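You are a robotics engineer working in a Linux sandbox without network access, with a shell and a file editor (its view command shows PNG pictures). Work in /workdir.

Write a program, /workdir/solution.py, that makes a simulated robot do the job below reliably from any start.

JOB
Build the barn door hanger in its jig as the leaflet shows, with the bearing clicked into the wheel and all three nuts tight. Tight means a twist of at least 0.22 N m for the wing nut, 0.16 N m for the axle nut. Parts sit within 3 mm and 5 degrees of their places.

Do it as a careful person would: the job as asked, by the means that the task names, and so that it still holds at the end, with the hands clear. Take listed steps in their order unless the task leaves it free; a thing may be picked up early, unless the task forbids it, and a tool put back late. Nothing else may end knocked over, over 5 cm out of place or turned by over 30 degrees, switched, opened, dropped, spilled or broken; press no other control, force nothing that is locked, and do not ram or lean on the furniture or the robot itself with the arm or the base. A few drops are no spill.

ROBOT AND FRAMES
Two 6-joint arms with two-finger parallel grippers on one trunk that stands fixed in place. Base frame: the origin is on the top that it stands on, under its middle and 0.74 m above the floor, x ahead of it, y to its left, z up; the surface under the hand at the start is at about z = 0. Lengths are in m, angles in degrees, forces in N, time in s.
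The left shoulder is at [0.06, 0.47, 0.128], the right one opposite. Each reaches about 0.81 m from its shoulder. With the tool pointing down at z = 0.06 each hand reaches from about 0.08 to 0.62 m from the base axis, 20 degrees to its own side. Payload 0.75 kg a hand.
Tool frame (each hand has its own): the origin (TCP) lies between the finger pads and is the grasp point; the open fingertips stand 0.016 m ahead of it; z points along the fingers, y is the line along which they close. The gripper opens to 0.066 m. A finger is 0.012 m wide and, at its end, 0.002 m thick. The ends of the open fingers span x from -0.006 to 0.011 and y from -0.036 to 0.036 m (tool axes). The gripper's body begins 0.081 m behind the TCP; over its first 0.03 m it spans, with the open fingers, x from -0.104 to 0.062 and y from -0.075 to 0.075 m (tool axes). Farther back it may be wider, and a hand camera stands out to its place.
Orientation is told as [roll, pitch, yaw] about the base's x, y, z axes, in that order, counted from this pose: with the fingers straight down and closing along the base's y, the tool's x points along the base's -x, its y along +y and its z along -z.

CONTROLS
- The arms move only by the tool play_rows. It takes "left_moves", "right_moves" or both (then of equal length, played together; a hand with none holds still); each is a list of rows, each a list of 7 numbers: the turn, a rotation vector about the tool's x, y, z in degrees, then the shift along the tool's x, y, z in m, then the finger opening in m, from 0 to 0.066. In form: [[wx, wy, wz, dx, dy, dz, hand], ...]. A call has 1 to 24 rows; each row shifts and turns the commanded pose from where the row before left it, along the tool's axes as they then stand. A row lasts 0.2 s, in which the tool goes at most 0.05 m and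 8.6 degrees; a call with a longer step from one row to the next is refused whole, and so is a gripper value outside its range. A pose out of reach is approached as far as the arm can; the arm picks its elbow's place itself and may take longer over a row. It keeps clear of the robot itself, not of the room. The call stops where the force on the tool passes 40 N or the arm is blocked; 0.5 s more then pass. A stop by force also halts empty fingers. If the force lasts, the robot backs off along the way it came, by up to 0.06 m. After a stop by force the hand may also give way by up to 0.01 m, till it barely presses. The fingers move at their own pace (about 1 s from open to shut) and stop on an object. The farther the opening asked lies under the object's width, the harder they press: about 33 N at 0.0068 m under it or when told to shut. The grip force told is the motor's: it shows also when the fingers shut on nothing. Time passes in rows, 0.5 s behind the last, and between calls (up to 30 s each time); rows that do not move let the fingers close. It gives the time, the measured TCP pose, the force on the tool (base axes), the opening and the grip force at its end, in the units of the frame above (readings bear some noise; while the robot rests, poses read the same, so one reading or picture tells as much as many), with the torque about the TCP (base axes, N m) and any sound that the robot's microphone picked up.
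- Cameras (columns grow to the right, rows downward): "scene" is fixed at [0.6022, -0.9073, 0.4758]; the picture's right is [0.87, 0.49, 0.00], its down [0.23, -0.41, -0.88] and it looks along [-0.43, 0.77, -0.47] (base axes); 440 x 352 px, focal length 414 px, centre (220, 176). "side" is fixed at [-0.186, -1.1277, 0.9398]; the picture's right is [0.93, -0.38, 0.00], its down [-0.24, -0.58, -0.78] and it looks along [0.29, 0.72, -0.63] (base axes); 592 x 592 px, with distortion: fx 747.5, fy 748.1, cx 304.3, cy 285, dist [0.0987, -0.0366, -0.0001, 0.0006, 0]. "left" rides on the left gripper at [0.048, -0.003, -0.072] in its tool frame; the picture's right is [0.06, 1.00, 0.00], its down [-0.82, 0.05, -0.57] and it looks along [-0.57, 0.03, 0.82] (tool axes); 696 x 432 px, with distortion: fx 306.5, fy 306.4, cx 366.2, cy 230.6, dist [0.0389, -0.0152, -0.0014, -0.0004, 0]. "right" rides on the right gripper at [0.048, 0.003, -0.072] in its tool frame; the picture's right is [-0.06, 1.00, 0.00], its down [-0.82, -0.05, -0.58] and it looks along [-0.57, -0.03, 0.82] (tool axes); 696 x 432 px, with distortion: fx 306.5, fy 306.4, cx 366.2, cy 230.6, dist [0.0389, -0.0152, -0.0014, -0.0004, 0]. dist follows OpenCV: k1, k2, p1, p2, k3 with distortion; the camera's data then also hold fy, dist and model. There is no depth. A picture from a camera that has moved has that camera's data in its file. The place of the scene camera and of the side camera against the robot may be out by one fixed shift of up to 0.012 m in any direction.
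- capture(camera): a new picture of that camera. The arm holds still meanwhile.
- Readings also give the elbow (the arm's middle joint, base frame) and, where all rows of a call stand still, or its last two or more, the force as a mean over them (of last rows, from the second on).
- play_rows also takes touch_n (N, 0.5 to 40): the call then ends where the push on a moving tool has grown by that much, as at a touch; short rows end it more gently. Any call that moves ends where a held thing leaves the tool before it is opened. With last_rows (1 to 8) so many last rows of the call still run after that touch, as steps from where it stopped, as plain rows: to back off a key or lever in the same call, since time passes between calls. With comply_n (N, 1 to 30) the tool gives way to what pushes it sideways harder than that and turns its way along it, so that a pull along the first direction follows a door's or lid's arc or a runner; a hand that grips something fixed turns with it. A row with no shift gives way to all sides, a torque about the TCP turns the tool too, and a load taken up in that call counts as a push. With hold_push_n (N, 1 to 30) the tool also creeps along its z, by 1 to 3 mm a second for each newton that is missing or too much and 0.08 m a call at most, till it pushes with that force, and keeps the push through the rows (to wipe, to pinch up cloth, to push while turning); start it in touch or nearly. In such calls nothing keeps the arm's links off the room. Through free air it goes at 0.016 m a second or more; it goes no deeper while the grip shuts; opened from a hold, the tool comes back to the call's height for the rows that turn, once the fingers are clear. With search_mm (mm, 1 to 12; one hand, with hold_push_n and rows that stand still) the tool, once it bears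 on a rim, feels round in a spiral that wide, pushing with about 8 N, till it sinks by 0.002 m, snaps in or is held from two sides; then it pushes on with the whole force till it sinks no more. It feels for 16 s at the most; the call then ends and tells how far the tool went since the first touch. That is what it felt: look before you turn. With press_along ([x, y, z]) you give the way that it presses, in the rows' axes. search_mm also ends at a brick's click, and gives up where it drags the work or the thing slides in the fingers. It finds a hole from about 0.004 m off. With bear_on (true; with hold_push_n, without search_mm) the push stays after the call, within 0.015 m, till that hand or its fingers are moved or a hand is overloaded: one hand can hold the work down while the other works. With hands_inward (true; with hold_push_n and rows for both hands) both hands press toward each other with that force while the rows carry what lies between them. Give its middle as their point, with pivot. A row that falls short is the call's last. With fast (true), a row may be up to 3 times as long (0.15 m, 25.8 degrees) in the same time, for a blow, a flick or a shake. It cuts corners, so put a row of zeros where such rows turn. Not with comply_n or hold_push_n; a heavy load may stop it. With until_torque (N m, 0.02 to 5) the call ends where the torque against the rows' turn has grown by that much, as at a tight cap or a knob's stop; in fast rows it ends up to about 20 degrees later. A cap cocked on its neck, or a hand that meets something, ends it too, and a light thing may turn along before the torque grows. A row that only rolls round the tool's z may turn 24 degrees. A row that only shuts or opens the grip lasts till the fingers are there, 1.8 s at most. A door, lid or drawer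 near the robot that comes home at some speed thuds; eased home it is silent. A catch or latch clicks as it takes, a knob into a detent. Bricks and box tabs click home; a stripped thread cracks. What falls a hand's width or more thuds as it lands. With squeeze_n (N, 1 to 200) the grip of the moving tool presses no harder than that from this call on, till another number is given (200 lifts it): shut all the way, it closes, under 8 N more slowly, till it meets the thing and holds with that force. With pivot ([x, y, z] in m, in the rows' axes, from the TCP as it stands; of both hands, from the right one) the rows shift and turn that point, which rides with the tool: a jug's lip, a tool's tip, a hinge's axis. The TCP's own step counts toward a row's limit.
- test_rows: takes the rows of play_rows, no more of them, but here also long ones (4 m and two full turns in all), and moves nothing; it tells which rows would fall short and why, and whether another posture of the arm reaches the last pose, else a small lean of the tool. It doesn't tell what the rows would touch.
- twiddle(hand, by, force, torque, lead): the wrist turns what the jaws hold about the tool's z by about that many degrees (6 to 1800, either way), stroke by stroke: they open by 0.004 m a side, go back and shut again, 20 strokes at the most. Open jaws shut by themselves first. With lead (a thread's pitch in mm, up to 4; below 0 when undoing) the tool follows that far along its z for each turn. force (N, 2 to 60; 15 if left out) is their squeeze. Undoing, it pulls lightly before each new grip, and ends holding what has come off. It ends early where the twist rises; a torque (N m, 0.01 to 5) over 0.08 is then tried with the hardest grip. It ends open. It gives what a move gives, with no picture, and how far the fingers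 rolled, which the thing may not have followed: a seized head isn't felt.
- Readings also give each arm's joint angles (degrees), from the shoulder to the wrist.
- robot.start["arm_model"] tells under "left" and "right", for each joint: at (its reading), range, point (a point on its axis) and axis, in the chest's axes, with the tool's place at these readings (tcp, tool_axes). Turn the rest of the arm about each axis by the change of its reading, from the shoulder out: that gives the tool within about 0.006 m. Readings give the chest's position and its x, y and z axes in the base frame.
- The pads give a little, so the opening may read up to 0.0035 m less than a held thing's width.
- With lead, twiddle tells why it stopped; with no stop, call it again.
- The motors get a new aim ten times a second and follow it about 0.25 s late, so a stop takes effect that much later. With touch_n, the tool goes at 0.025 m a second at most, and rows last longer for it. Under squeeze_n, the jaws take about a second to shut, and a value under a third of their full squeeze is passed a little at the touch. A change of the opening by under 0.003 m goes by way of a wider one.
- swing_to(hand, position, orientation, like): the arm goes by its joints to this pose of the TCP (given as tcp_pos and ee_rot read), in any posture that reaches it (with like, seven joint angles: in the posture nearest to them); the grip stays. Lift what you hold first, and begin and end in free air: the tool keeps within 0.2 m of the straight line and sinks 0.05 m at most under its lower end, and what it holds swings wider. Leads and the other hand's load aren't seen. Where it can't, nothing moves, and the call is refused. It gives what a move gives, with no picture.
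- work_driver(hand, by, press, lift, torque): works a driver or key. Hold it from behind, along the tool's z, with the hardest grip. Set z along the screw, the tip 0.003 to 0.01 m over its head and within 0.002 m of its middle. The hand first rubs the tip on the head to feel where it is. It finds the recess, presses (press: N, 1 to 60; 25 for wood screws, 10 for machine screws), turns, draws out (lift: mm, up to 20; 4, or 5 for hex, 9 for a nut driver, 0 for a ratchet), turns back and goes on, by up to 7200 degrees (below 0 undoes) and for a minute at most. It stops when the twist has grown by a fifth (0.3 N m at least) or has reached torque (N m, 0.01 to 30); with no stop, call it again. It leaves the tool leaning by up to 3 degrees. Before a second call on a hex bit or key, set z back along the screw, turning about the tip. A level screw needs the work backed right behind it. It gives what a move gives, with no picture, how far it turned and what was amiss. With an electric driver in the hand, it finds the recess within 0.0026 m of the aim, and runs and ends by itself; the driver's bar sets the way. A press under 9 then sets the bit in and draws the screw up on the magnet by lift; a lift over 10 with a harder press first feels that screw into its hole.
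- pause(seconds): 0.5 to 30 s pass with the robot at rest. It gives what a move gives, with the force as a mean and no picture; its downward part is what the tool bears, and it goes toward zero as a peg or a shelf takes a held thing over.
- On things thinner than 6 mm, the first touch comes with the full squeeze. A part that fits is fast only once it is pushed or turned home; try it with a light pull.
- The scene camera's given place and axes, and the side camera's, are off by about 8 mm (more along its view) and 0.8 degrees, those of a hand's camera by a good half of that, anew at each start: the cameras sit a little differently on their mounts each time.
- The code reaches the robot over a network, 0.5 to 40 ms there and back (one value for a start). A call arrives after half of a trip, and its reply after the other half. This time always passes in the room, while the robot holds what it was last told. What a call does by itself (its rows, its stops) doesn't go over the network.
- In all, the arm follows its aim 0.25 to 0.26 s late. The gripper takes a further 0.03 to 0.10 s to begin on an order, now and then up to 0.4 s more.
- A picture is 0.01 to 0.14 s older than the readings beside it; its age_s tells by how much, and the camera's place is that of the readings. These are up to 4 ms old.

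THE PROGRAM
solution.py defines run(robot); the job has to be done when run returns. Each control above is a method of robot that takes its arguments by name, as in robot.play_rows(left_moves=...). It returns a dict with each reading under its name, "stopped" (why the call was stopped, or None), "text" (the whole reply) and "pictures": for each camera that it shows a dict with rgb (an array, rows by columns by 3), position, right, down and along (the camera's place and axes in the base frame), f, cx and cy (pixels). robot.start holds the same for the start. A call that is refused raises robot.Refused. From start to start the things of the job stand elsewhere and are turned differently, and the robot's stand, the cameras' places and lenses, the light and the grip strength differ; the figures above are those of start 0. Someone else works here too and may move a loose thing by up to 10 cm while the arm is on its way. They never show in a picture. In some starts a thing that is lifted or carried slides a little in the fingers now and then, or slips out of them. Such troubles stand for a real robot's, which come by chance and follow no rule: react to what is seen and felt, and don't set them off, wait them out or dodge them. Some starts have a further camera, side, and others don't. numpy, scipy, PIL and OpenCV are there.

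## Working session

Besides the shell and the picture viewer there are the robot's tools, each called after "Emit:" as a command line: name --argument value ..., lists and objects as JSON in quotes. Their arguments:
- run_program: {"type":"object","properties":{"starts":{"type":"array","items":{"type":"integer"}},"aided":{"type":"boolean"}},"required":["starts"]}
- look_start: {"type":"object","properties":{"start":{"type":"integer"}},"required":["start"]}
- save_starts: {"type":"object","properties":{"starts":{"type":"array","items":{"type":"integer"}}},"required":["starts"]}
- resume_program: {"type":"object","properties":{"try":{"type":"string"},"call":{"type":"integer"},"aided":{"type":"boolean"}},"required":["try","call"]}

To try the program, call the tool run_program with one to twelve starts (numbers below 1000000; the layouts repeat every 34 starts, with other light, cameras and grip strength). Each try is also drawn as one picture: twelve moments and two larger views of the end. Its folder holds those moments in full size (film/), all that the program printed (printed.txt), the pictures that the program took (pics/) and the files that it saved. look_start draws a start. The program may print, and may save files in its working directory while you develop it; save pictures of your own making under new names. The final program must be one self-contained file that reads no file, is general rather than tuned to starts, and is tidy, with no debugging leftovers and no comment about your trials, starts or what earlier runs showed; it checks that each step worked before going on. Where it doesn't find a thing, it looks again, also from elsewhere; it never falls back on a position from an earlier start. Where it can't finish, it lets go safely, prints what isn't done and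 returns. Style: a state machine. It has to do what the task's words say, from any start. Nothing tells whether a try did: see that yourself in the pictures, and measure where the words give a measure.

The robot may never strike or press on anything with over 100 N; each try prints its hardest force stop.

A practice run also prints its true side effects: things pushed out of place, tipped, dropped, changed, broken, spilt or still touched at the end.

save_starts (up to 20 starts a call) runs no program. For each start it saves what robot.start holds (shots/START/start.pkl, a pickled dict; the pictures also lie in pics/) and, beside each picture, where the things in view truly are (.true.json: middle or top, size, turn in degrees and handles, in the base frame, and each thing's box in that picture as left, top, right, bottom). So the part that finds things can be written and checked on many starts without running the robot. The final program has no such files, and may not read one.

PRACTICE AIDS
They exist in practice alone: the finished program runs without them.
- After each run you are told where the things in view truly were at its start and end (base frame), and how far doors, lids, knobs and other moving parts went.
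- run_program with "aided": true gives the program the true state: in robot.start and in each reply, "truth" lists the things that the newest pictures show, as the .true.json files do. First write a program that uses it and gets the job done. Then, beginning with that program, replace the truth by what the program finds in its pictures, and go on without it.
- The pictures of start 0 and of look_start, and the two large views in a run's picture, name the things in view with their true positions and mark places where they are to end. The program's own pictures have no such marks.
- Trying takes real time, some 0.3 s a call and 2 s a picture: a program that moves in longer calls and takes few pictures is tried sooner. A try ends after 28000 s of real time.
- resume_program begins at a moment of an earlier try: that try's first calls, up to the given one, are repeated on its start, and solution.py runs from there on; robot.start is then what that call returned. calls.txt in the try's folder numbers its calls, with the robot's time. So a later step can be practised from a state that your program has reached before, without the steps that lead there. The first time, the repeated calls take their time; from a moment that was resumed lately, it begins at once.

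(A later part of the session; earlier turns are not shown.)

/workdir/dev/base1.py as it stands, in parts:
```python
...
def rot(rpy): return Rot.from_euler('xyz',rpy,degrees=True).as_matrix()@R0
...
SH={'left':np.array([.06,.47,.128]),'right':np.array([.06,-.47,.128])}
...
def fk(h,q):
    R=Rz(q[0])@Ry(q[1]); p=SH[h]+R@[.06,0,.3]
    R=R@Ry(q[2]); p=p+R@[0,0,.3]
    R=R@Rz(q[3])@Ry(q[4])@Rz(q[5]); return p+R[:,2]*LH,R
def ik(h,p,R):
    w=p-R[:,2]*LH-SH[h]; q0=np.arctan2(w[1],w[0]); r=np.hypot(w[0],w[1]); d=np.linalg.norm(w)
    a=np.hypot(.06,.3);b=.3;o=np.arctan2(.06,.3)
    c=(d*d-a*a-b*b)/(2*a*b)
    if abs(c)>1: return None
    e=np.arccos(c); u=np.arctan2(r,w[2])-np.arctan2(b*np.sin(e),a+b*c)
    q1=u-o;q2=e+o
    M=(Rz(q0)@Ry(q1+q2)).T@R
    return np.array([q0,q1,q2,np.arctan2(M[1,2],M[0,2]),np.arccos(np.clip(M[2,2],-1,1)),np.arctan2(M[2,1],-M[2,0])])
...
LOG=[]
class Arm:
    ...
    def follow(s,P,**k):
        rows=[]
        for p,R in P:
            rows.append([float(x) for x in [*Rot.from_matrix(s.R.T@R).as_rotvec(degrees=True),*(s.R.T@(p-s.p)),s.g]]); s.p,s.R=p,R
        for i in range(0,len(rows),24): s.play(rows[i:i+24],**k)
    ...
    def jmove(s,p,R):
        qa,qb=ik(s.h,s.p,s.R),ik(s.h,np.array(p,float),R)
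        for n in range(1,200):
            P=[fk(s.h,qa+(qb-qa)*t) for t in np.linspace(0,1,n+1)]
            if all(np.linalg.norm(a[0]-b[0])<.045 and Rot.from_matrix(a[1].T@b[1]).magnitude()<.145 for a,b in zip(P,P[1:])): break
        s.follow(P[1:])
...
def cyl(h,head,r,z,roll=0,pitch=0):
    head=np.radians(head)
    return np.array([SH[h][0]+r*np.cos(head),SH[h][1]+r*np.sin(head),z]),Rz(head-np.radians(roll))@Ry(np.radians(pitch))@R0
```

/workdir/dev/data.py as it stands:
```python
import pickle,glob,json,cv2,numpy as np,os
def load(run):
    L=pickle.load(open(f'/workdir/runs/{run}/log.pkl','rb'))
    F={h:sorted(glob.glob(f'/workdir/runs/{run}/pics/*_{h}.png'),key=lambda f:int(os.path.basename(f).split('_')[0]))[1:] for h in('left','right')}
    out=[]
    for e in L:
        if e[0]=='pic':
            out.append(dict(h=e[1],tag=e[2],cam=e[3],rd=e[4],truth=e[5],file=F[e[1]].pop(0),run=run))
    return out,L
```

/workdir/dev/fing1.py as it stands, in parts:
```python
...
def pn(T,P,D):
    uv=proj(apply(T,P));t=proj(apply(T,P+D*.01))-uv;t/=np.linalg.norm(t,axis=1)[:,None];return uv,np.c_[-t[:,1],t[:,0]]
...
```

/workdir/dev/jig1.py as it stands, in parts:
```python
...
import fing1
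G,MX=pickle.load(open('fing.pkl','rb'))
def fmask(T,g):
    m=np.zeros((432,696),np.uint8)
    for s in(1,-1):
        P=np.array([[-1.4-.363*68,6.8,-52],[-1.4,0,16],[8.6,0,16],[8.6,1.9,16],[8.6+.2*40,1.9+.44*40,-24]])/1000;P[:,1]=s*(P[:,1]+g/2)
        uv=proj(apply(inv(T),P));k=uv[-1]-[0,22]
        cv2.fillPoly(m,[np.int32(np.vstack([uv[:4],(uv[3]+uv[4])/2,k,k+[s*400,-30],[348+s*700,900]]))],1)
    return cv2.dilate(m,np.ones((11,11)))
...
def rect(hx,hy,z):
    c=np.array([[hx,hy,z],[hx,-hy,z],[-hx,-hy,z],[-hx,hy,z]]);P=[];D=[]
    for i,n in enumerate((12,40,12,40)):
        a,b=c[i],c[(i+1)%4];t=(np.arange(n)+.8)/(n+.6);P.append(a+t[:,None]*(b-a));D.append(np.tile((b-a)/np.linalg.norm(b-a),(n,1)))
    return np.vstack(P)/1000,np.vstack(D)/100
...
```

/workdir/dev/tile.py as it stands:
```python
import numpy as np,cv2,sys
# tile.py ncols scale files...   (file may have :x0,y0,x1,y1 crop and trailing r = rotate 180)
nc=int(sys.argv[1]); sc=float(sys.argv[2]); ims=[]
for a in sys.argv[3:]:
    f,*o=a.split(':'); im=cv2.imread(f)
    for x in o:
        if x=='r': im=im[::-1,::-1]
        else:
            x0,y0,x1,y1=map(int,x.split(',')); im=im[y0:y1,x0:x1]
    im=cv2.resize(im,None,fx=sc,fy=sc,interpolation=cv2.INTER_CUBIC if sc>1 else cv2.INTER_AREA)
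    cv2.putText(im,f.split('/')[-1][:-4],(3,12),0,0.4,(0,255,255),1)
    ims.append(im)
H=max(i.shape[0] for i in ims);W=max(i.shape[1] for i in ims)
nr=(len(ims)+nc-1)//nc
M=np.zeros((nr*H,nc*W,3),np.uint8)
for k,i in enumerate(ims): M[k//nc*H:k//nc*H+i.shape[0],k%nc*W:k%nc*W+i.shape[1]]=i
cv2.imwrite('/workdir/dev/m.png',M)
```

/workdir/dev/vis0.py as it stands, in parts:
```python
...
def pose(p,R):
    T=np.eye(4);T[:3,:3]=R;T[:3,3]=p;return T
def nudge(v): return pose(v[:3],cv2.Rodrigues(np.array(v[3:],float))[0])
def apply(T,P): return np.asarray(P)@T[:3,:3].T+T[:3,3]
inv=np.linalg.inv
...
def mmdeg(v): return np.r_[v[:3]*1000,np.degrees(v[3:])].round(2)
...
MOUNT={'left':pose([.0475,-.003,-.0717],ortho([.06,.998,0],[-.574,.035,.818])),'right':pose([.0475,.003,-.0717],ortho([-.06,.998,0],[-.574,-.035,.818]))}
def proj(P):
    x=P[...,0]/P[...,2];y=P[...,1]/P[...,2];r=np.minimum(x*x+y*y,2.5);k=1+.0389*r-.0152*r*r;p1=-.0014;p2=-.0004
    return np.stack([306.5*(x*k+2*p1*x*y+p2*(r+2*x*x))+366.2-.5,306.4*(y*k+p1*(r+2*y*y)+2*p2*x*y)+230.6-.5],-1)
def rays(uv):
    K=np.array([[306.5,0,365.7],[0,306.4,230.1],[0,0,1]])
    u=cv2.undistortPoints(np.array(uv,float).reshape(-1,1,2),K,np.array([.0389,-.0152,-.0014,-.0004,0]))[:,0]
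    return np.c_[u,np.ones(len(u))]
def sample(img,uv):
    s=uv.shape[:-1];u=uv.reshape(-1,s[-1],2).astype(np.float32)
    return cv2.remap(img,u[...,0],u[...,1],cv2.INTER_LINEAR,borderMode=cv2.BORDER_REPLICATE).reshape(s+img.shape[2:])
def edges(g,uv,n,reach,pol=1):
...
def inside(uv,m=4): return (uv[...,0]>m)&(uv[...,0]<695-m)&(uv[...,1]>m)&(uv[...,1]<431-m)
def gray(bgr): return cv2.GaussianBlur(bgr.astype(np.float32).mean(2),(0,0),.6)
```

```bash
cd /workdir/dev; sed -i 's/\[.06,0,.3\]/[.05955,0,.3]/; s/a=np.hypot(.06,.3);b=.3;o=np.arctan2(.06,.3)/a=np.hypot(.05955,.3);b=.3;o=np.arctan2(.05955,.3)/' base1.py; cat > ctl2.py <<'E'
from vis0 import *
from data import *
def jac(h,q):
    p,R=fk(h,q);J=[]
    for e in np.eye(6)*1e-6:
        p2,R2=fk(h,q+e);J.append(np.r_[p2-p,Rot.from_matrix(R2@R.T).as_rotvec()]/1e-6)
    return np.array(J).T
for run in('007_start1','008_start29','008_start19','008_start33'):
  P,L=load(run)
  for h in('left','right'):
    TQ=[];Q=[];DJ=[];C=[]
    for e in L:
        if e[0]=='move' and e[1]==h:
            r=e[4];C.append(pose(e[2],e[3]));q=ik(h,np.array(r[h+'_tcp_pos']),rot(r[h+'_ee_rot']))
            qj=np.delete(r[h+'_joint angles'],2)*([1]*6 if h=='right' else [-1,1,1,-1,1,-1])
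            DJ.append(np.degrees(q)-qj);Q.append(np.degrees(q));TQ.append(-jac(h,q).T@np.r_[r[h+'_contact_force'],r[h+'_wrist_torque']])
    TQ,Q,DJ=map(np.array,(TQ,Q,DJ));dq=np.diff(Q,axis=0)
    def lag(x): return np.array([np.degrees(ik(h,T[:3,3],T[:3,:3])) for T in C[0]@nudge(x)@inv(C[0])@np.array(C)])-Q
    s=least_squares(lambda z:(lag(z[:6])-TQ*z[6:]).ravel(),np.zeros(12),loss='soft_l1',f_scale=.1,x_scale=[.001]*6+[1]*6);E=lag(s.x[:6])
    print(run,h,'ik-joint',DJ.mean(0).round(2),mmdeg(s.x[:6]))
    print('  deg/Nm',s.x[6:],'mean',s.fun.reshape(-1,6).mean(0).round(2),'sd',s.fun.reshape(-1,6).std(0).round(2))
    print('  lag+',np.array([np.median(E[1:][dq[:,i]>1,i]) for i in range(6)]).round(2),'lag-',np.array([np.median(E[1:][dq[:,i]<-1,i]) for i in range(6)]).round(2),'sd',np.array([np.std(E[1:][dq[:,i]>1,i]) for i in range(6)]).round(2))
    if run=='007_start1' and h=='right':
        for i in range(12,46,2):print(dq[i-1].round(0),E[i].round(2),TQ[i].round(2))
E
python3 ctl2.py | sed 's/  */ /g'
```

```text
007_start1 left ik-joint [-0.01 -0.02 0.03 0.02 -0.03 -0.05] [ 1.2 1.52 -4.57 0.78 -0.41 -0.11]
 deg/Nm [ 0.216 0.052 0.147 0.154 -0.069 2.779] mean [-0.03 -0.67 -0.27 -0.03 -0.2 -0.02] sd [0.29 0.86 0.45 0.28 0.34 0.22]
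 lag+ [ 0.23 -0.06 0.41 0.13 -0.11 0.32] lag- [-0.16 -1.15 -0.8 -0.57 -0.4 -0.26] sd [0.23 0.33 0.49 0.24 0.36 0.19]
007_start1 right ik-joint [-0. -0.02 0.02 -0. -0.04 0.04] [ 1.01 -1.98 -4.44 -0.42 -0.77 0.21]
 deg/Nm [ 0.134 0.272 0.141 0.589 -0.009 2.877] mean [-0.02 -0.45 -0.19 -0.01 -0.08 0.14] sd [0.26 0.69 0.46 0.29 0.28 0.27]
 lag+ [0.06 0.03 0.33 0.29 0.12 0.47] lag- [-0.24 -1.44 -0.78 -0.56 -0.15 -0.23] sd [0.3 0.46 0.36 0.11 0.34 0.19]
[-1. -4. 5. 1. -4. 20.] [-0.47 -1.46 0.44 0.22 -0.17 0.64] [-1.24 0.1 3.42 0.06 2.58 0.14]
[ -7. 28. -36. 10. 24. 1.] [-0.28 -0.43 -0.51 0.31 0.08 0.25] [-0.11 -2.06 -4.15 0.11 -3.48 0.09]
[-4. 4. -4. 4. 4. -1.] [-0.24 0.41 -1.59 0.26 0.69 -0.11] [-0.38 -0.56 -2.5 0.1 -1.34 -0.11]
[-32. 16. -45. 43. 40. -7.] [ 0.03 0.24 -1.25 0.42 0.27 -0.1 ] [-0.74 -1.42 -3.86 0.26 -3.12 -0.17]
[ 10. 17. -29. -12. 19. 57.] [-0.02 -0.26 -0.59 -0.08 0.07 0.51] [ 1.04 -1.93 -4.21 -0.1 -3.31 0.15]
[-2. -0. -1. 0. 0. -2.] [-0.17 -0.29 -0.43 0.14 -0.14 -0.2 ] [-0.04 -0.73 -3.65 -0.03 -2.45 -0.11]
[ 2. -1. 2. 0. -1. 2.] [-0.07 -1.58 0.51 0.08 -0.24 0.31] [ 0.13 -0.01 3.48 0.18 2.58 0.11]
[ 0. 3. -4. 0. 2. 0.] [ 0.02 -0.22 -0.52 0.11 -0.12 0.3 ] [ 0.14 -1.28 -3.99 0.12 -2.51 0.11]
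[-1. -3. 4. 0. -1. -1.] [-0.32 -1.42 0.32 0.13 -0.21 -0.25] [-0.18 0.11 3.62 -0.11 2.64 -0.11]
[ 0. 0. -2. -0. 3. 0.] [ 0.14 -0.65 -0.54 0.12 -0.11 0.42] [ 0.19 -1.33 -2.63 0.11 -1.32 0.07]
[ 0. 1. 2. -0. -3. 0.] [ 0.08 0.03 -0. 0.13 0.01 0.36] [0.11 1.33 1.25 0.17 0.27 0.17]
[ 0. -0. -1. -0. 1. -8.] [-0.01 -0.76 -0.51 0.14 -0.22 -0.54] [-0.03 -1.49 -2.56 -0.09 -1.23 -0.11]
[ 0. -0. 0. -0. -0. 9.] [-0.03 -0.72 -0.42 0.08 -0.44 0.24] [-0.15 -1.44 -2.7 0.09 -1.31 0.13]
[-34. -35. 28. 1. 21. -65.] [-0.08 -0.56 -0.16 -0.14 0.14 -0.09] [-0.1 0.24 2.56 -0.2 1.47 -0.09]
[ 0. 0. 0. -0. -0. 0.] [ 0.1 0.49 -0.44 0.03 0.18 0.28] [ 0.12 0.82 1.01 0.07 -0.21 0.02]
[-0. 0. -0. 0. -0. -0.] [ 0.28 0.39 -0.49 0.01 0.21 0.61] [-0.33 0.56 1.14 -0.34 0.09 -0.02]
[-61. -0. -0. 1. 0. -1.] [ 0.18 -0.37 -0.53 -0.34 -0.08 0.79] [0.06 0.08 0.66 0.02 0.43 0.12]
008_start29 left ik-joint [ 0. -0.02 0.02 -0.02 -0.04 -0.03] [ 2.41 -0.13 -2.62 -0.16 -0.84 -0.07]
 deg/Nm [ 0.323 0.033 0.21 0.247 -0.066 2.113] mean [ 0.01 -0.38 -0.16 -0.04 -0.1 0.02] sd [0.32 0.51 0.25 0.32 0.23 0.22]
 lag+ [0.17 0.03 0.34 0.15 0.13 0.27] lag- [-0.17 -1.09 -0.95 -0.44 -0.37 -0.32] sd [0.26 0.22 0.25 0.25 0.21 0.19]
008_start29 right ik-joint [ 0. -0.01 0.02 0.01 -0.04 0.05] [ 3.1 0.77 -3.59 0.04 -1.25 0.12]
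 deg/Nm [ 0.548 0.087 0.18 0.449 -0.035 1.911] mean [-0.03 -0.54 -0.2 0.02 -0.17 0.12] sd [0.29 0.68 0.28 0.28 0.29 0.28]
 lag+ [ 0.19 -0.04 0.42 0.35 0.07 0.26] lag- [-0.35 -1.12 -0.77 -0.17 -0.58 -0.2 ] sd [0.19 0.3 0.26 0.16 0.23 0.27]
008_start19 left ik-joint [ 0.01 -0. 0. -0.03 -0.02 -0.05] [ 1.34 -1. -3.96 -0.15 -1.04 0. ]
 deg/Nm [0.038 0.454 0.16 0.743 0.054 2.717] mean [-0.01 -0.41 -0.32 -0.13 -0.19 0.03] sd [0.26 0.75 0.37 0.29 0.32 0.24]
 lag+ [ 0.17 -0.39 0.09 0.03 0.14 0.45] lag- [-0.19 -1.35 -0.82 -0.53 -0.68 -0.32] sd [0.2 0.45 0.29 0.23 0.22 0.22]
008_start19 right ik-joint [ 0. -0. 0. -0.01 -0.02 0.05] [ 1.07 0.3 -2.04 0.38 -0.4 0.14]
 deg/Nm [ 0.588 0.181 0.201 -0.068 -0.045 3.085] mean [-0.08 -0.19 -0.11 -0.03 -0.08 -0.01] sd [0.31 0.39 0.21 0.32 0.19 0.24]
 lag+ [0.26 0.24 0.38 0.36 0.22 0.46] lag- [-0.42 -0.67 -0.62 -0.24 -0.17 -0.49] sd [0.26 0.16 0.11 0.23 0.24 0.16]
008_start33 left ik-joint [-0. -0.02 0.01 -0. -0.02 -0.05] [ 1.75 -0.48 -3.08 -0.09 -1.13 -0.17]
 deg/Nm [ 0.316 0.106 0.198 0.261 -0.011 2.995] mean [ 0. -0.65 -0.37 0. -0.2 -0.04] sd [0.24 0.86 0.48 0.29 0.33 0.27]
 lag+ [ 0.19 -0.1 -0.11 0.23 -0.15 0.47] lag- [-0.16 -1.35 -0.84 -0.49 -0.39 -0.5 ] sd [0.2 0.34 0.57 0.2 0.31 0.22]
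008_start33 right ik-joint [ 0.01 -0.02 0.01 0. -0.02 0.04] [ 1.06 0.06 -1.97 0.16 -0.57 0.07]
 deg/Nm [ 0.05 0.189 0.191 0.446 -0.03 2.937] mean [ 0.02 -0.44 -0.06 -0.06 -0.09 -0.03] sd [0.24 0.63 0.49 0.32 0.29 0.25]
 lag+ [0.15 0.05 0.36 0.22 0.25 0.3 ] lag- [-0.04 -1.33 -0.71 -0.34 -0.17 -0.51] sd [0.27 0.43 0.23 0.16 0.36 0.24]
```

```bash
cd /workdir; cat dev/base1.py > solution.py; cat >> solution.py <<'E'
def run(robot):
    A={h:Arm(robot,h) for h in SH}; SG={'left':-1,'right':1}
    try:
      for h,a in A.items():
        d=a.p-SH[h]; a.jmove(*cyl(h,np.degrees(np.arctan2(d[1],d[0])),.29,.32,0,0)); a.jmove(*cyl(h,-30*SG[h],.27,.32,0,0))
      for h,a in A.items():
        sg=SG[h]; a.g=0.01
        a.jmove(*cyl(h,55*sg,.29,.32,0,0))
        for r in (.3,.55):
            a.jmove(*cyl(h,55*sg,r,.1,0,0))
            LOG.append(('mark',h,'stair%.2f'%r))
            for s in [1]*10+[-1]*16+[1]*14+[0]*2+[-12,0,12,0,-8,8]:
                a.follow([fk(h,ik(h,a.p,a.R)+np.radians(.15)*s*np.array([1,1,-1,1,1,1]))])
            LOG.append(('mark',h,'end'))
        a.jmove(*cyl(h,30*sg,.3,.2,0,0))
        a.jmove(*cyl(h,0,.28,.04,0,0))
        def show(t):
            L=a.last;print(t,'%.4f'%a.p[2],L[h+'_tcp_pos'],L[h+'_ee_rot'],L[h+'_contact_force'],L['clock'],[ (k,v) for k,v in L.items() if not k.startswith(('left_','right_','chest','text','truth','clock','pictures')) and 'allow' not in k and v])
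        for i in range(12):
            a.follow([(a.p-[0,0,.003],a.R)]); show('down')
        a.follow([(a.p+[0,0,.03],a.R)]); show('up')
        a.follow([(a.p-[0,0,.04],a.R)],touch_n=6); show('touch')
        a.follow([(a.p,a.R)]); show('zero')
        a.follow([(a.p,a.R)]*8,hold_push_n=15); show('push')
        a.follow([(a.p,a.R)]); show('zero')
        a.follow([(a.p+[0,0,.03],a.R)]); show('up')
        a.follow([(a.p+[0,0,.04],a.R)]); show('up')
        a.p,a.R=a.pose()
        a.jmove(*cyl(h,-30*sg,.27,.32,0,0))
    finally:
        pickle.dump(LOG,open('log.pkl','wb'))
        print(' '*1600)
E
```

```text
(no output)
```

Emit:
run_program --starts '[1,4]' --aided true

```text
start 1: the program ran to its end; ended at 209 s after 246 calls; force stops 2, the hardest at 45 N; side effects: none; picture: runs/009_start1/film.png
truly, at the start (base frame, m): door stile middle [0.488, 0.126, 0.01], turned 177.0 degrees; spacer middle [0.378, -0.049, 0.005], turned -143.0 degrees; roller wheel middle [0.164, -0.28, 0.008], turned 81.0 degrees; washer middle [0.245, -0.375, 0.015], turned -90.0 degrees; wing nut middle [0.13, 0.055, 0.01], turned -2.0 degrees; wing nut middle [0.248, 0.274, 0.01], turned -151.0 degrees; ball bearing middle [0.526, -0.044, 0.005], turned -179.0 degrees; axle nut middle [0.238, -0.286, 0.007], turned -156.0 degrees; hanger strap middle [0.245, -0.049, 0.039], turned -90.0 degrees; leaflet middle [0.595, -0.416, 0.133], turned -99.0 degrees
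truly, at the end (base frame, m): door stile middle [0.488, 0.126, 0.01], turned 177.0 degrees; spacer middle [0.378, -0.049, 0.005], turned -143.0 degrees; roller wheel middle [0.164, -0.28, 0.008], turned 81.0 degrees; washer middle [0.245, -0.375, 0.015], turned -90.0 degrees; wing nut middle [0.13, 0.055, 0.01], turned -2.0 degrees; wing nut middle [0.248, 0.274, 0.01], turned -151.0 degrees; ball bearing middle [0.526, -0.044, 0.005], turned -179.0 degrees; axle nut middle [0.238, -0.286, 0.007], turned -156.0 degrees; leaflet middle [0.595, -0.416, 0.133], turned -99.0 degrees; barn wood piece middle [0.26, -0.905, 0.01], turned 4.0 degrees; barn wood piece middle [0.41, -0.9, 0.01], turned 178.0 degrees
ed pose now lies on the row's line, as far along as the tool got"), ('stops so far', '2, the hardest at 45 N'), ('stopped in row 1 (right hand)', "the force on the tool changed by as much as was asked; the commanded pose now lies on the row's line, as far along as the tool got")]
zero -0.0060 [0.3409, -0.4689, 0.0166] [0.9, -0.5, 0.2] [3.9, -0.1, -1.5] 202.6 [('stops so far', '2, the hardest at 45 N')]
push -0.0060 [0.3407, -0.4689, 0.0162] [0.9, -0.8, 0.1] [-3.0, 0.4, 18.9] 204.8 [('stops so far', '2, the hardest at 45 N')]
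zero -0.0060 [0.3407, -0.4689, 0.0162] [0.9, -0.8, 0.1] [-3.1, 0.3, 19.5] 205.5 [('stops so far', '2, the hardest at 45 N')]
up 0.0240 [0.3353, -0.4684, 0.0337] [1.1, 0.8, 0.2] [-0.1, -0.6, -5.8] 206.2 [('stops so far', '2, the hardest at 45 N')]
up 0.0640 [0.3356, -0.4689, 0.0723] [1.1, 0.8, 0.2] [-0.4, 1.7, -5.2] 206.9 [('stops so far', '2, the hardest at 45 N')]

start 4: the program ran to its end; ended at 206 s after 246 calls; force stops 1, the hardest at 47 N; side effects: none; picture: runs/009_start4/film.png
truly, at the start (base frame, m): door stile middle [0.319, 0.175, 0.01], turned 166.0 degrees; spacer middle [0.322, -0.251, 0.005], turned -55.0 degrees; roller wheel middle [0.31, -0.328, 0.008], turned 61.0 degrees; washer middle [0.2, -0.427, 0.015], turned -88.0 degrees; wing nut middle [0.309, 0.016, 0.01], turned -43.0 degrees; wing nut middle [0.262, 0.372, 0.01], turned -161.0 degrees; ball bearing middle [0.28, -0.048, 0.005], turned -102.0 degrees; axle nut middle [0.26, -0.115, 0.007], turned -144.0 degrees; hanger strap middle [0.195, -0.099, 0.039], turned -90.0 degrees; leaflet middle [0.515, -0.431, 0.133], turned -91.0 degrees
truly, at the end (base frame, m): door stile middle [0.319, 0.175, 0.01], turned 166.0 degrees; spacer middle [0.322, -0.251, 0.005], turned -55.0 degrees; roller wheel middle [0.31, -0.328, 0.008], turned 61.0 degrees; washer middle [0.2, -0.427, 0.015], turned -88.0 degrees; wing nut middle [0.309, 0.016, 0.01], turned -43.0 degrees; wing nut middle [0.262, 0.372, 0.01], turned -161.0 degrees; ball bearing middle [0.28, -0.048, 0.005], turned -102.0 degrees; axle nut middle [0.26, -0.115, 0.007], turned -144.0 degrees; leaflet middle [0.515, -0.431, 0.133], turned -91.0 degrees
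 pose now lies on the row's line, as far along as the tool got"), ('stops so far', '1, the hardest at 47 N'), ('stopped in row 1 (right hand)', "the force on the tool changed by as much as was asked; the commanded pose now lies on the row's line, as far along as the tool got")]
zero -0.0060 [0.3435, -0.4664, 0.0164] [0.7, -0.9, 0.1] [-0.2, 0.0, 0.9] 199.8 [('stops so far', '1, the hardest at 47 N')]
push -0.0060 [0.3435, -0.4663, 0.0162] [0.7, -1.0, 0.1] [-6.8, -0.3, 21.8] 202.0 [('stops so far', '1, the hardest at 47 N')]
zero -0.0060 [0.3435, -0.4663, 0.0162] [0.7, -1.0, 0.1] [-6.1, -1.0, 22.6] 202.7 [('stops so far', '1, the hardest at 47 N')]
up 0.0240 [0.3395, -0.4666, 0.0333] [0.6, 0.0, 0.2] [-0.4, -1.3, -6.0] 203.4 [('stops so far', '1, the hardest at 47 N')]
up 0.0640 [0.3394, -0.4667, 0.0724] [0.6, 0.0, 0.3] [-0.9, -0.1, -4.5] 204.1 [('stops so far', '1, the hardest at 47 N')]
```

```bash
cd /workdir/dev; cat > ctl3.py <<'E'
from vis0 import *
from data import *
im=np.full((4*240,6*300,3),255,np.uint8);row=0
for run in('009_start1','009_start4'):
  P,L=load(run)
  for h in('left','right'):
    for col,(i0,m) in zip([(255,0,0),(0,0,255)],[(i,e) for i,e in enumerate(L) if e[0]=='mark' and e[1]==h and 'stair' in e[2]]):
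        S=L[i0+1:i0+49]
        C=np.degrees([ik(h,e[2],e[3]) for e in S]);Q=np.degrees([ik(h,np.array(e[4][h+'_tcp_pos']),rot(e[4][h+'_ee_rot'])) for e in S])
        C-=C[10:40].mean(0);Q-=Q[10:40].mean(0);E=(C-Q)*[1,1,-1,1,1,1]
        print(run,h,m[2],'half band',((E[37:40].mean(0)-E[23:26].mean(0))/2).round(2),'big',((E[44]-E[42])/2).round(2),'settle',((E[45]-E[43])/2).round(2))
        for j in range(6):
            pts=np.int32(np.c_[j*300+150+C[:,j]*100,row*240+120-Q[:,j]*100]);cv2.polylines(im,[pts[:42]],False,col,1)
            for p in pts[42:]:cv2.circle(im,tuple(p),3,col,1)
    row+=1
cv2.imwrite('m.png',cv2.resize(im,None,fx=.7,fy=.7,interpolation=cv2.INTER_AREA))
E
python3 ctl3.py; head -20 ../runs/009_start1/printed.txt | tail -16;
```

```text
009_start1 left stair0.30 half band [0.25 0.49 0.53 0.21 0.17 0.09] big [0.27 0.5  0.58 0.33 0.19 0.32] settle [0.23 0.42 0.46 0.28 0.1  0.25]
009_start1 left stair0.55 half band [0.29 0.86 0.44 0.14 0.15 0.12] big [0.19 0.92 0.68 0.19 0.22 0.54] settle [0.14 0.91 0.66 0.09 0.26 0.45]
009_start1 right stair0.30 half band [0.18 0.55 0.56 0.23 0.19 0.12] big [ 0.1   0.39  0.29  0.28 -0.05  0.22] settle [ 0.14  0.34  0.24  0.06 -0.14  0.21]
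009_start1 right stair0.55 half band [0.24 0.77 0.22 0.16 0.   0.41] big [ 0.09  0.67  0.1   0.24 -0.12  0.24] settle [ 0.06  0.63  0.05  0.14 -0.18  0.26]
009_start4 left stair0.30 half band [0.17 0.39 0.38 0.31 0.07 0.1 ] big [0.3  0.45 0.46 0.17 0.12 0.22] settle [0.3  0.42 0.41 0.11 0.1  0.2 ]
009_start4 left stair0.55 half band [0.3  0.8  0.29 0.32 0.02 0.06] big [0.11 0.8  0.63 0.14 0.28 0.45] settle [0.11 0.67 0.36 0.04 0.1  0.41]
009_start4 right stair0.30 half band [0.27 0.44 0.47 0.17 0.11 0.21] big [0.25 0.59 0.54 0.28 0.15 0.02] settle [ 0.26  0.42  0.33  0.11 -0.03  0.06]
009_start4 right stair0.55 half band [0.28 0.9  0.5  0.16 0.13 0.3 ] big [0.15 0.76 0.47 0.08 0.07 0.24] settle [0.13 0.78 0.42 0.08 0.04 0.22]
down 0.0250 [0.3412, 0.4668, 0.026] [-1.2, -0.4, -0.1] [1.9, -1.4, 3.2] 94.2 []
down 0.0220 [0.3416, 0.4665, 0.0233] [-1.2, -0.3, -0.1] [2.0, 0.3, 4.4] 95.0 []
down 0.0190 [0.3412, 0.4668, 0.0204] [-1.1, -0.4, -0.1] [1.4, -0.5, 3.6] 95.7 []
down 0.0160 [0.3421, 0.4669, 0.017] [-1.1, -0.3, -0.1] [2.1, 0.8, 4.8] 96.4 []
down 0.0130 [0.3411, 0.4668, 0.0162] [-1.1, -0.3, -0.1] [-0.9, 0.6, 11.4] 97.2 []
down 0.0100 [0.3411, 0.4668, 0.016] [-1.1, -0.3, -0.1] [-3.6, 0.0, 21.6] 97.9 []
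down 0.0070 [0.3411, 0.4668, 0.0158] [-1.1, -0.3, -0.1] [-7.7, 0.5, 33.5] 98.6 []
STOP stopped in row 1 (left hand): the force on the tool passed its limit at 45 N (the readings are from after the stop); the commanded pose is now the measured one
down 0.0040 [0.341, 0.4668, 0.0162] [-1.0, -0.4, -0.1] [0.5, 0.4, 4.3] 99.6 [('stopped', 'stopped in row 1 (left hand): the force on the tool passed its limit at 45 N (the readings are from after the stop); the commanded pose is now the measured one'), ('stops so far', '1, the hardest at 45 N'), ('stopped in row 1 (left hand)', 'the force on the tool passed its limit at 45 N (the readings are from after the stop); the commanded pose is now the measured one')]
up 0.0340 [0.3367, 0.4666, 0.04] [-1.1, 0.6, -0.1] [-2.1, -1.0, -4.8] 100.3 [('stops so far', '1, the hardest at 45 N')]
STOP stopped in row 1 (left hand): the force on the tool changed by as much as was asked; the commanded pose now lies on the row's line, as far along as the tool got
touch -0.0060 [0.3453, 0.4667, 0.0162] [-1.0, -1.0, 0.0] [-0.5, -0.1, 2.9] 102.6 [('stopped', "stopped in row 1 (left hand): the force on the tool changed by as much as was asked; the commanded pose now lies on the row's line, as far along as the tool got"), ('stops so far', '1, the hardest at 45 N'), ('stopped in row 1 (left hand)', "the force on the tool changed by as much as was asked; the commanded pose now lies on the row's line, as far along as the tool got")]
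zero -0.0060 [0.3453, 0.4667, 0.0162] [-1.0, -1.0, 0.0] [-0.3, 0.9, 2.0] 103.4 [('stops so far', '1, the hardest at 45 N')]
STOP stopped in row 4 (left hand): the force on the tool passed its limit at 42 N (the readings are from after the stop); the commanded pose is now the measured one
push -0.0060 [0.3453, 0.4667, 0.0162] [-1.0, -1.1, 0.0] [-1.6, -0.4, 3.3] 104.6 [('stopped', 'stopped in row 4 (left hand): the force on the tool passed its limit at 42 N (the readings are from after the stop); the commanded pose is now the measured one'), ('stops so far', '2, the hardest at 45 N'), ('stopped in row 4 (left hand)', 'the force on the tool passed its limit at 42 N (the readings are from after the stop); the commanded pose is now the measured one')]
zero -0.0060 [0.3453, 0.4667, 0.0162] [-1.0, -1.1, 0.0] [-1.8, -0.4, 2.6] 105.4 [('stops so far', '2, the hardest at 45 N')]
```

View /workdir/dev/m.png

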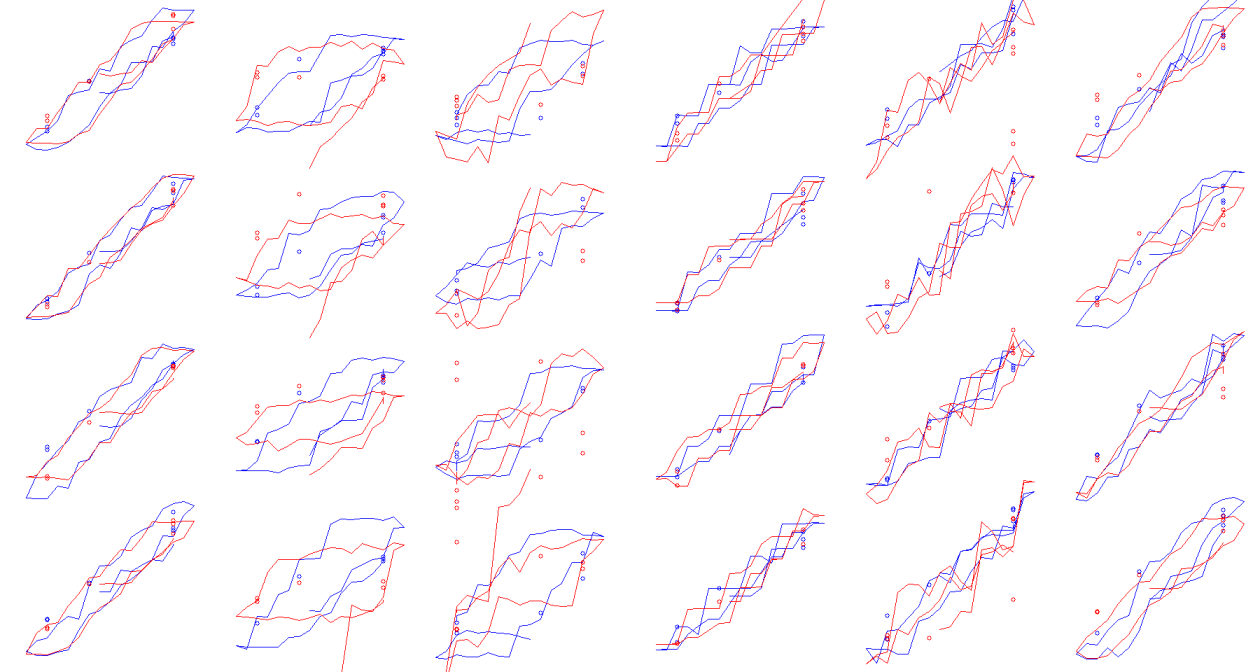

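```bash
cd /workdir/dev; cat > dims.py <<'E'
from vis0 import *
import pickle,glob
from jig1 import fmask,nominal
from fing1 import pn
J,V=pickle.load(open('jig.pkl','rb'))
V=[p for p in V if np.sqrt(np.diag(inv(p['H']+np.eye(6)))[:3].max())<.0012]
a=np.linspace(0,2*np.pi,24,endpoint=False);C=np.c_[np.cos(a),np.sin(a),0*a];Dn=np.c_[np.sin(a),-np.cos(a),0*a]*.01
for p in V: p['g']=gray(cv2.imread(p['file']));p['m']=fmask(p['M'],.066).astype(np.float32)
from scipy.optimize import minimize
def score(v):
    s=0
    for p in V:
        uv,n=pn(p['T'],(C*v[3]+v[:3])/1000,Dn);ok=inside(uv)&(sample(p['m'],uv)==0)
        s+=(np.sqrt(abs(sample(p['g'],uv+n*.7)-sample(p['g'],uv-n*.7)))*ok).mean()
    return -s/len(V)
for x0,z0,r0 in((-109,52,3),(-29,52,3),(109,65,4)):
    best=min((score(np.array([x0+dx,0,z0+dz,r0])),x0+dx,z0+dz) for dx in(-1,0,1) for dz in range(-4,5))
    print(minimize(score,[best[1],0.01,best[2],r0],method='Powell',options=dict(xtol=.02,ftol=1e-3,direc=np.eye(4)*.2)).x,best)
L=pickle.load(open('../runs/005_start0/log.pkl','rb'))
for tag,h,pic,rd in L:
    R={'ball bearing':15,'washer':11,'spacer':9,'axle nut':14.5,'roller wheel':30}.get(tag.replace(' top',''))
    if R is None or 'top' not in tag: continue
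    H={'bal':9,'was':16,'spa':10,'axl':14,'rol':16}[tag[:3]];c0={'bal':(341,182),'was':(344,184),'spa':(344,185.5),'axl':(345.5,186),'rol':(340,170)}[tag[:3]]
    Tc=pose(rd[h+'_tcp_pos'],rot(rd[h+'_ee_rot']))@MOUNT[h];d=Tc[:3,:3]@rays([c0])[0];c=Tc[:3,3]+d*(H/1000-Tc[2,3])/d[2];T=inv(Tc)@pose(c,np.eye(3))
    im=cv2.GaussianBlur(pic['rgb'].astype(np.float32),(0,0),.6)
    a=np.linspace(0,2*np.pi,90,endpoint=False);C=np.c_[np.cos(a),np.sin(a),0*a]/1000
    def prof(v,r): return sample(im,proj(apply(T@nudge(v*[.001,.001,.001,.02,.02,0]),C[None]*np.array(r)[:,None,None])))
    def f(v): p=prof(v,[R-.3,R+.3]);return -np.sqrt(np.linalg.norm(p[0]-p[1],axis=1)).mean()
    v=min((minimize(f,[0,0,z,0,0,0],method='Powell',options=dict(direc=np.eye(6)*.3)) for z in(-6,-3,0,3,6)),key=lambda s:s.fun).x
    r=np.arange(2,R+2,.05);g=np.median(np.linalg.norm(prof(v,r+.2)-prof(v,r-.2),axis=2),1)
    print(tag,v.round(1),[(round(float(r[i]),2),int(g[i])) for i in range(6,len(r)-6) if g[i]==g[i-6:i+7].max() and g[i]>8])
for tag,h,pic,rd in L:
    if tag=='stile top':
        q=np.array([[116,60],[597,76],[582,188.5]]);g=pic['rgb']
        cv2.imwrite('m1.png',cv2.resize(g[40:210,90:620,::-1],None,fx=2.6,fy=2.6,interpolation=cv2.INTER_CUBIC))
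E
python3 dims.py; python3 tile.py 4 3.2 ../runs/005_start0/pics/063_left.png:305,110,415,205 ../runs/005_start0/pics/065_left.png:305,115,415,210 ../runs/005_start0/pics/070_left.png:295,100,405,195 ../runs/004_start0/pics/010_right.png:r:335,90,445,185; python3 -c "
import cv2;a=cv2.imread('m.png');b=cv2.imread('m1.png');cv2.imwrite('m.png',cv2.vconcat([b,a[:,:b.shape[1]]]))"
```

```text
[-106.928    0.46    47.587    3.059] (np.float32(-1.5752248), -108, 48)
[-24.205  -0.075  50.916   3.09 ] (np.float32(-2.2428696), -28, 48)
[107.454  -0.232  64.807   4.008] (np.float32(-3.3803008), 108, 64)
ball bearing top [ 0.9 -0.9 -6.5  0.6  3.8  0. ] [(5.5, 64), (7.4, 31), (12.95, 30), (15.0, 31)]
washer top [ 0.1 -0.1  0.1  0.8  4.3  0. ] [(3.4, 13), (5.2, 20), (5.7, 23), (11.0, 32)]
spacer top [-0.  -0.3 -1.1  0.  -0.1  0. ] [(5.1, 114), (9.0, 85)]
axle nut top [ 0.9 -1.1 -5.6  0.6  7.2  0. ] [(5.4, 37), (14.5, 20)]
roller wheel top [ 1.7  0.6 -8.5  1.5 -2.2  0. ] [(4.95, 18), (5.85, 10), (15.15, 15), (16.15, 16), (29.2, 18), (29.95, 62)]
```

View /workdir/dev/m.png

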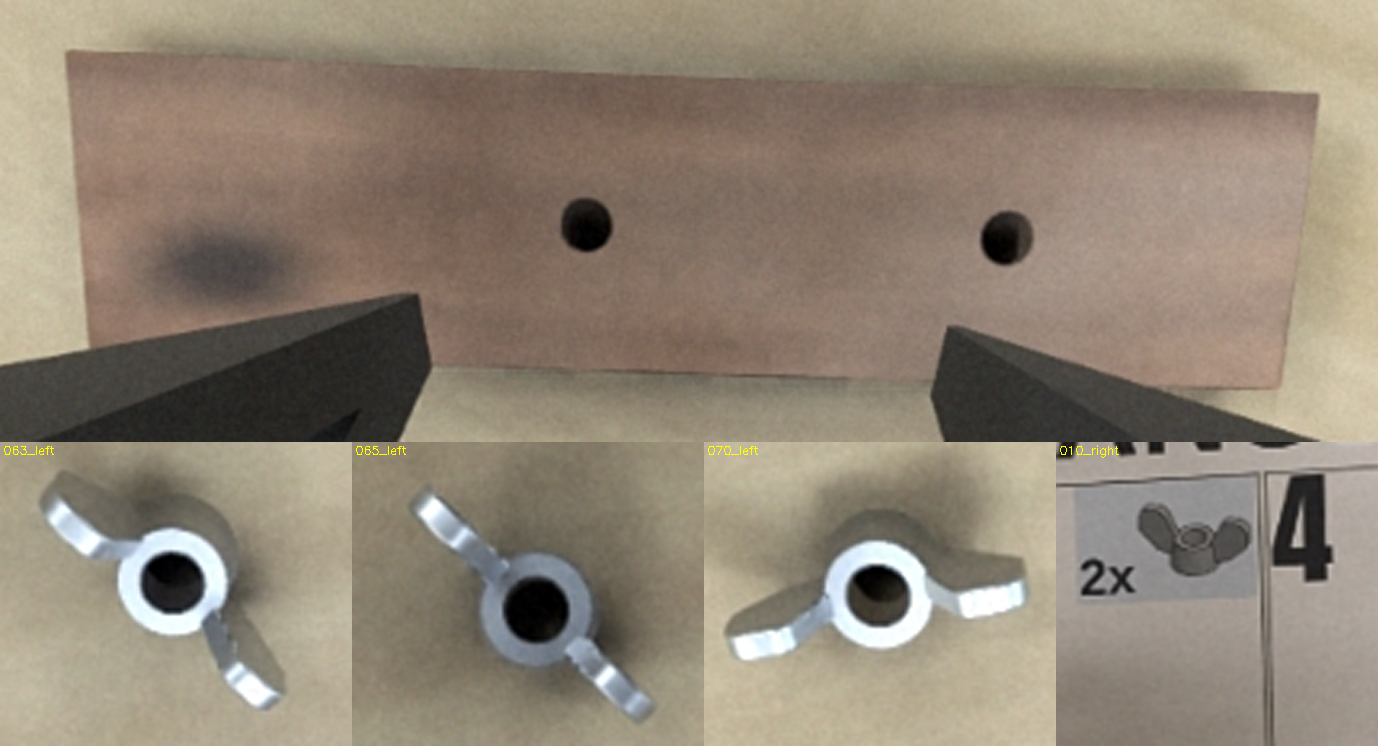

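```bash
cd /workdir/dev; python3 - <<'E'
s=open('dims.py').read()
s=s[:s.index("L=pickle")].replace("((-109,52,3),(-29,52,3),(109,65,4))","((-104,51,3.1),(-24,51,3.1),(107.5,65,4))").replace("range(-4,5)","range(-1,2)")
exec(s)
import fing1
L=pickle.load(open('../runs/005_start0/log.pkl','rb'))
G,MX=pickle.load(open('fing.pkl','rb'))
from jig1 import rect
for tag,h,pic,rd in L:
    if tag=='stile top':
        q=np.array([[68,50],[1318,95],[1280,388],[92,350]])/2.6+[90,40]
        W=np.array([[-115,27,0],[115,27,0],[115,-27,0],[-115,-27,0]])/1000
        _,r,t=cv2.solvePnP(W,rays(q)[:,:2].copy(),np.eye(3),None);T=nudge(np.r_[t.ravel(),r.ravel()]);g=gray(pic['rgb'])
        def mod(v):
            P,D=rect(115,v[0],0);return np.vstack([P,(C*v[3]+[v[1],v[4],0])/1000,(C*v[3]+[v[2],v[5],0])/1000]),np.vstack([D,Dn,Dn])
        v=np.array([27,-20,60,4.75,0,0,0,0,0,0,0,0.]);m=fmask(MOUNT[h]@nudge(MX[0,h]),.066).astype(np.float32)
        for reach in(8,5,3,2):
            uv,n=pn(nudge(v[6:])@T,*mod(v));off,st=edges(g,uv,n,reach,0);ok=(st>4)&(sample(m,uv)==0);qq=uv+off[:,None]*n
            v=least_squares(lambda v:((proj(apply(nudge(v[6:])@T,mod(v)[0]))-qq)*n).sum(1)[ok],v,loss='cauchy',f_scale=reach/5,x_scale='jac').x
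        print(v[:6])
    if 'wing' in tag:
        print(tag,rd[h+'_tcp_pos'])
E
```

```text
[-104.485   -0.046   50.755    3.049] (np.float32(-2.7470307), -105, 50)
[-24.192  -0.088  50.953   3.092] (np.float32(-5.743022), -24, 51)
[107.299  -0.291  64.938   3.997] (np.float32(-3.286283), 107.5, 65)
wing [0.1856, 0.322, 0.0533]
wing top [0.1972, 0.318, 0.0461]
wing [0.1422, 0.1331, 0.0559]
wing top [0.1542, 0.1303, 0.0487]
[ 26.844 -20.143  60.067   4.876  -0.143  -0.218]
```

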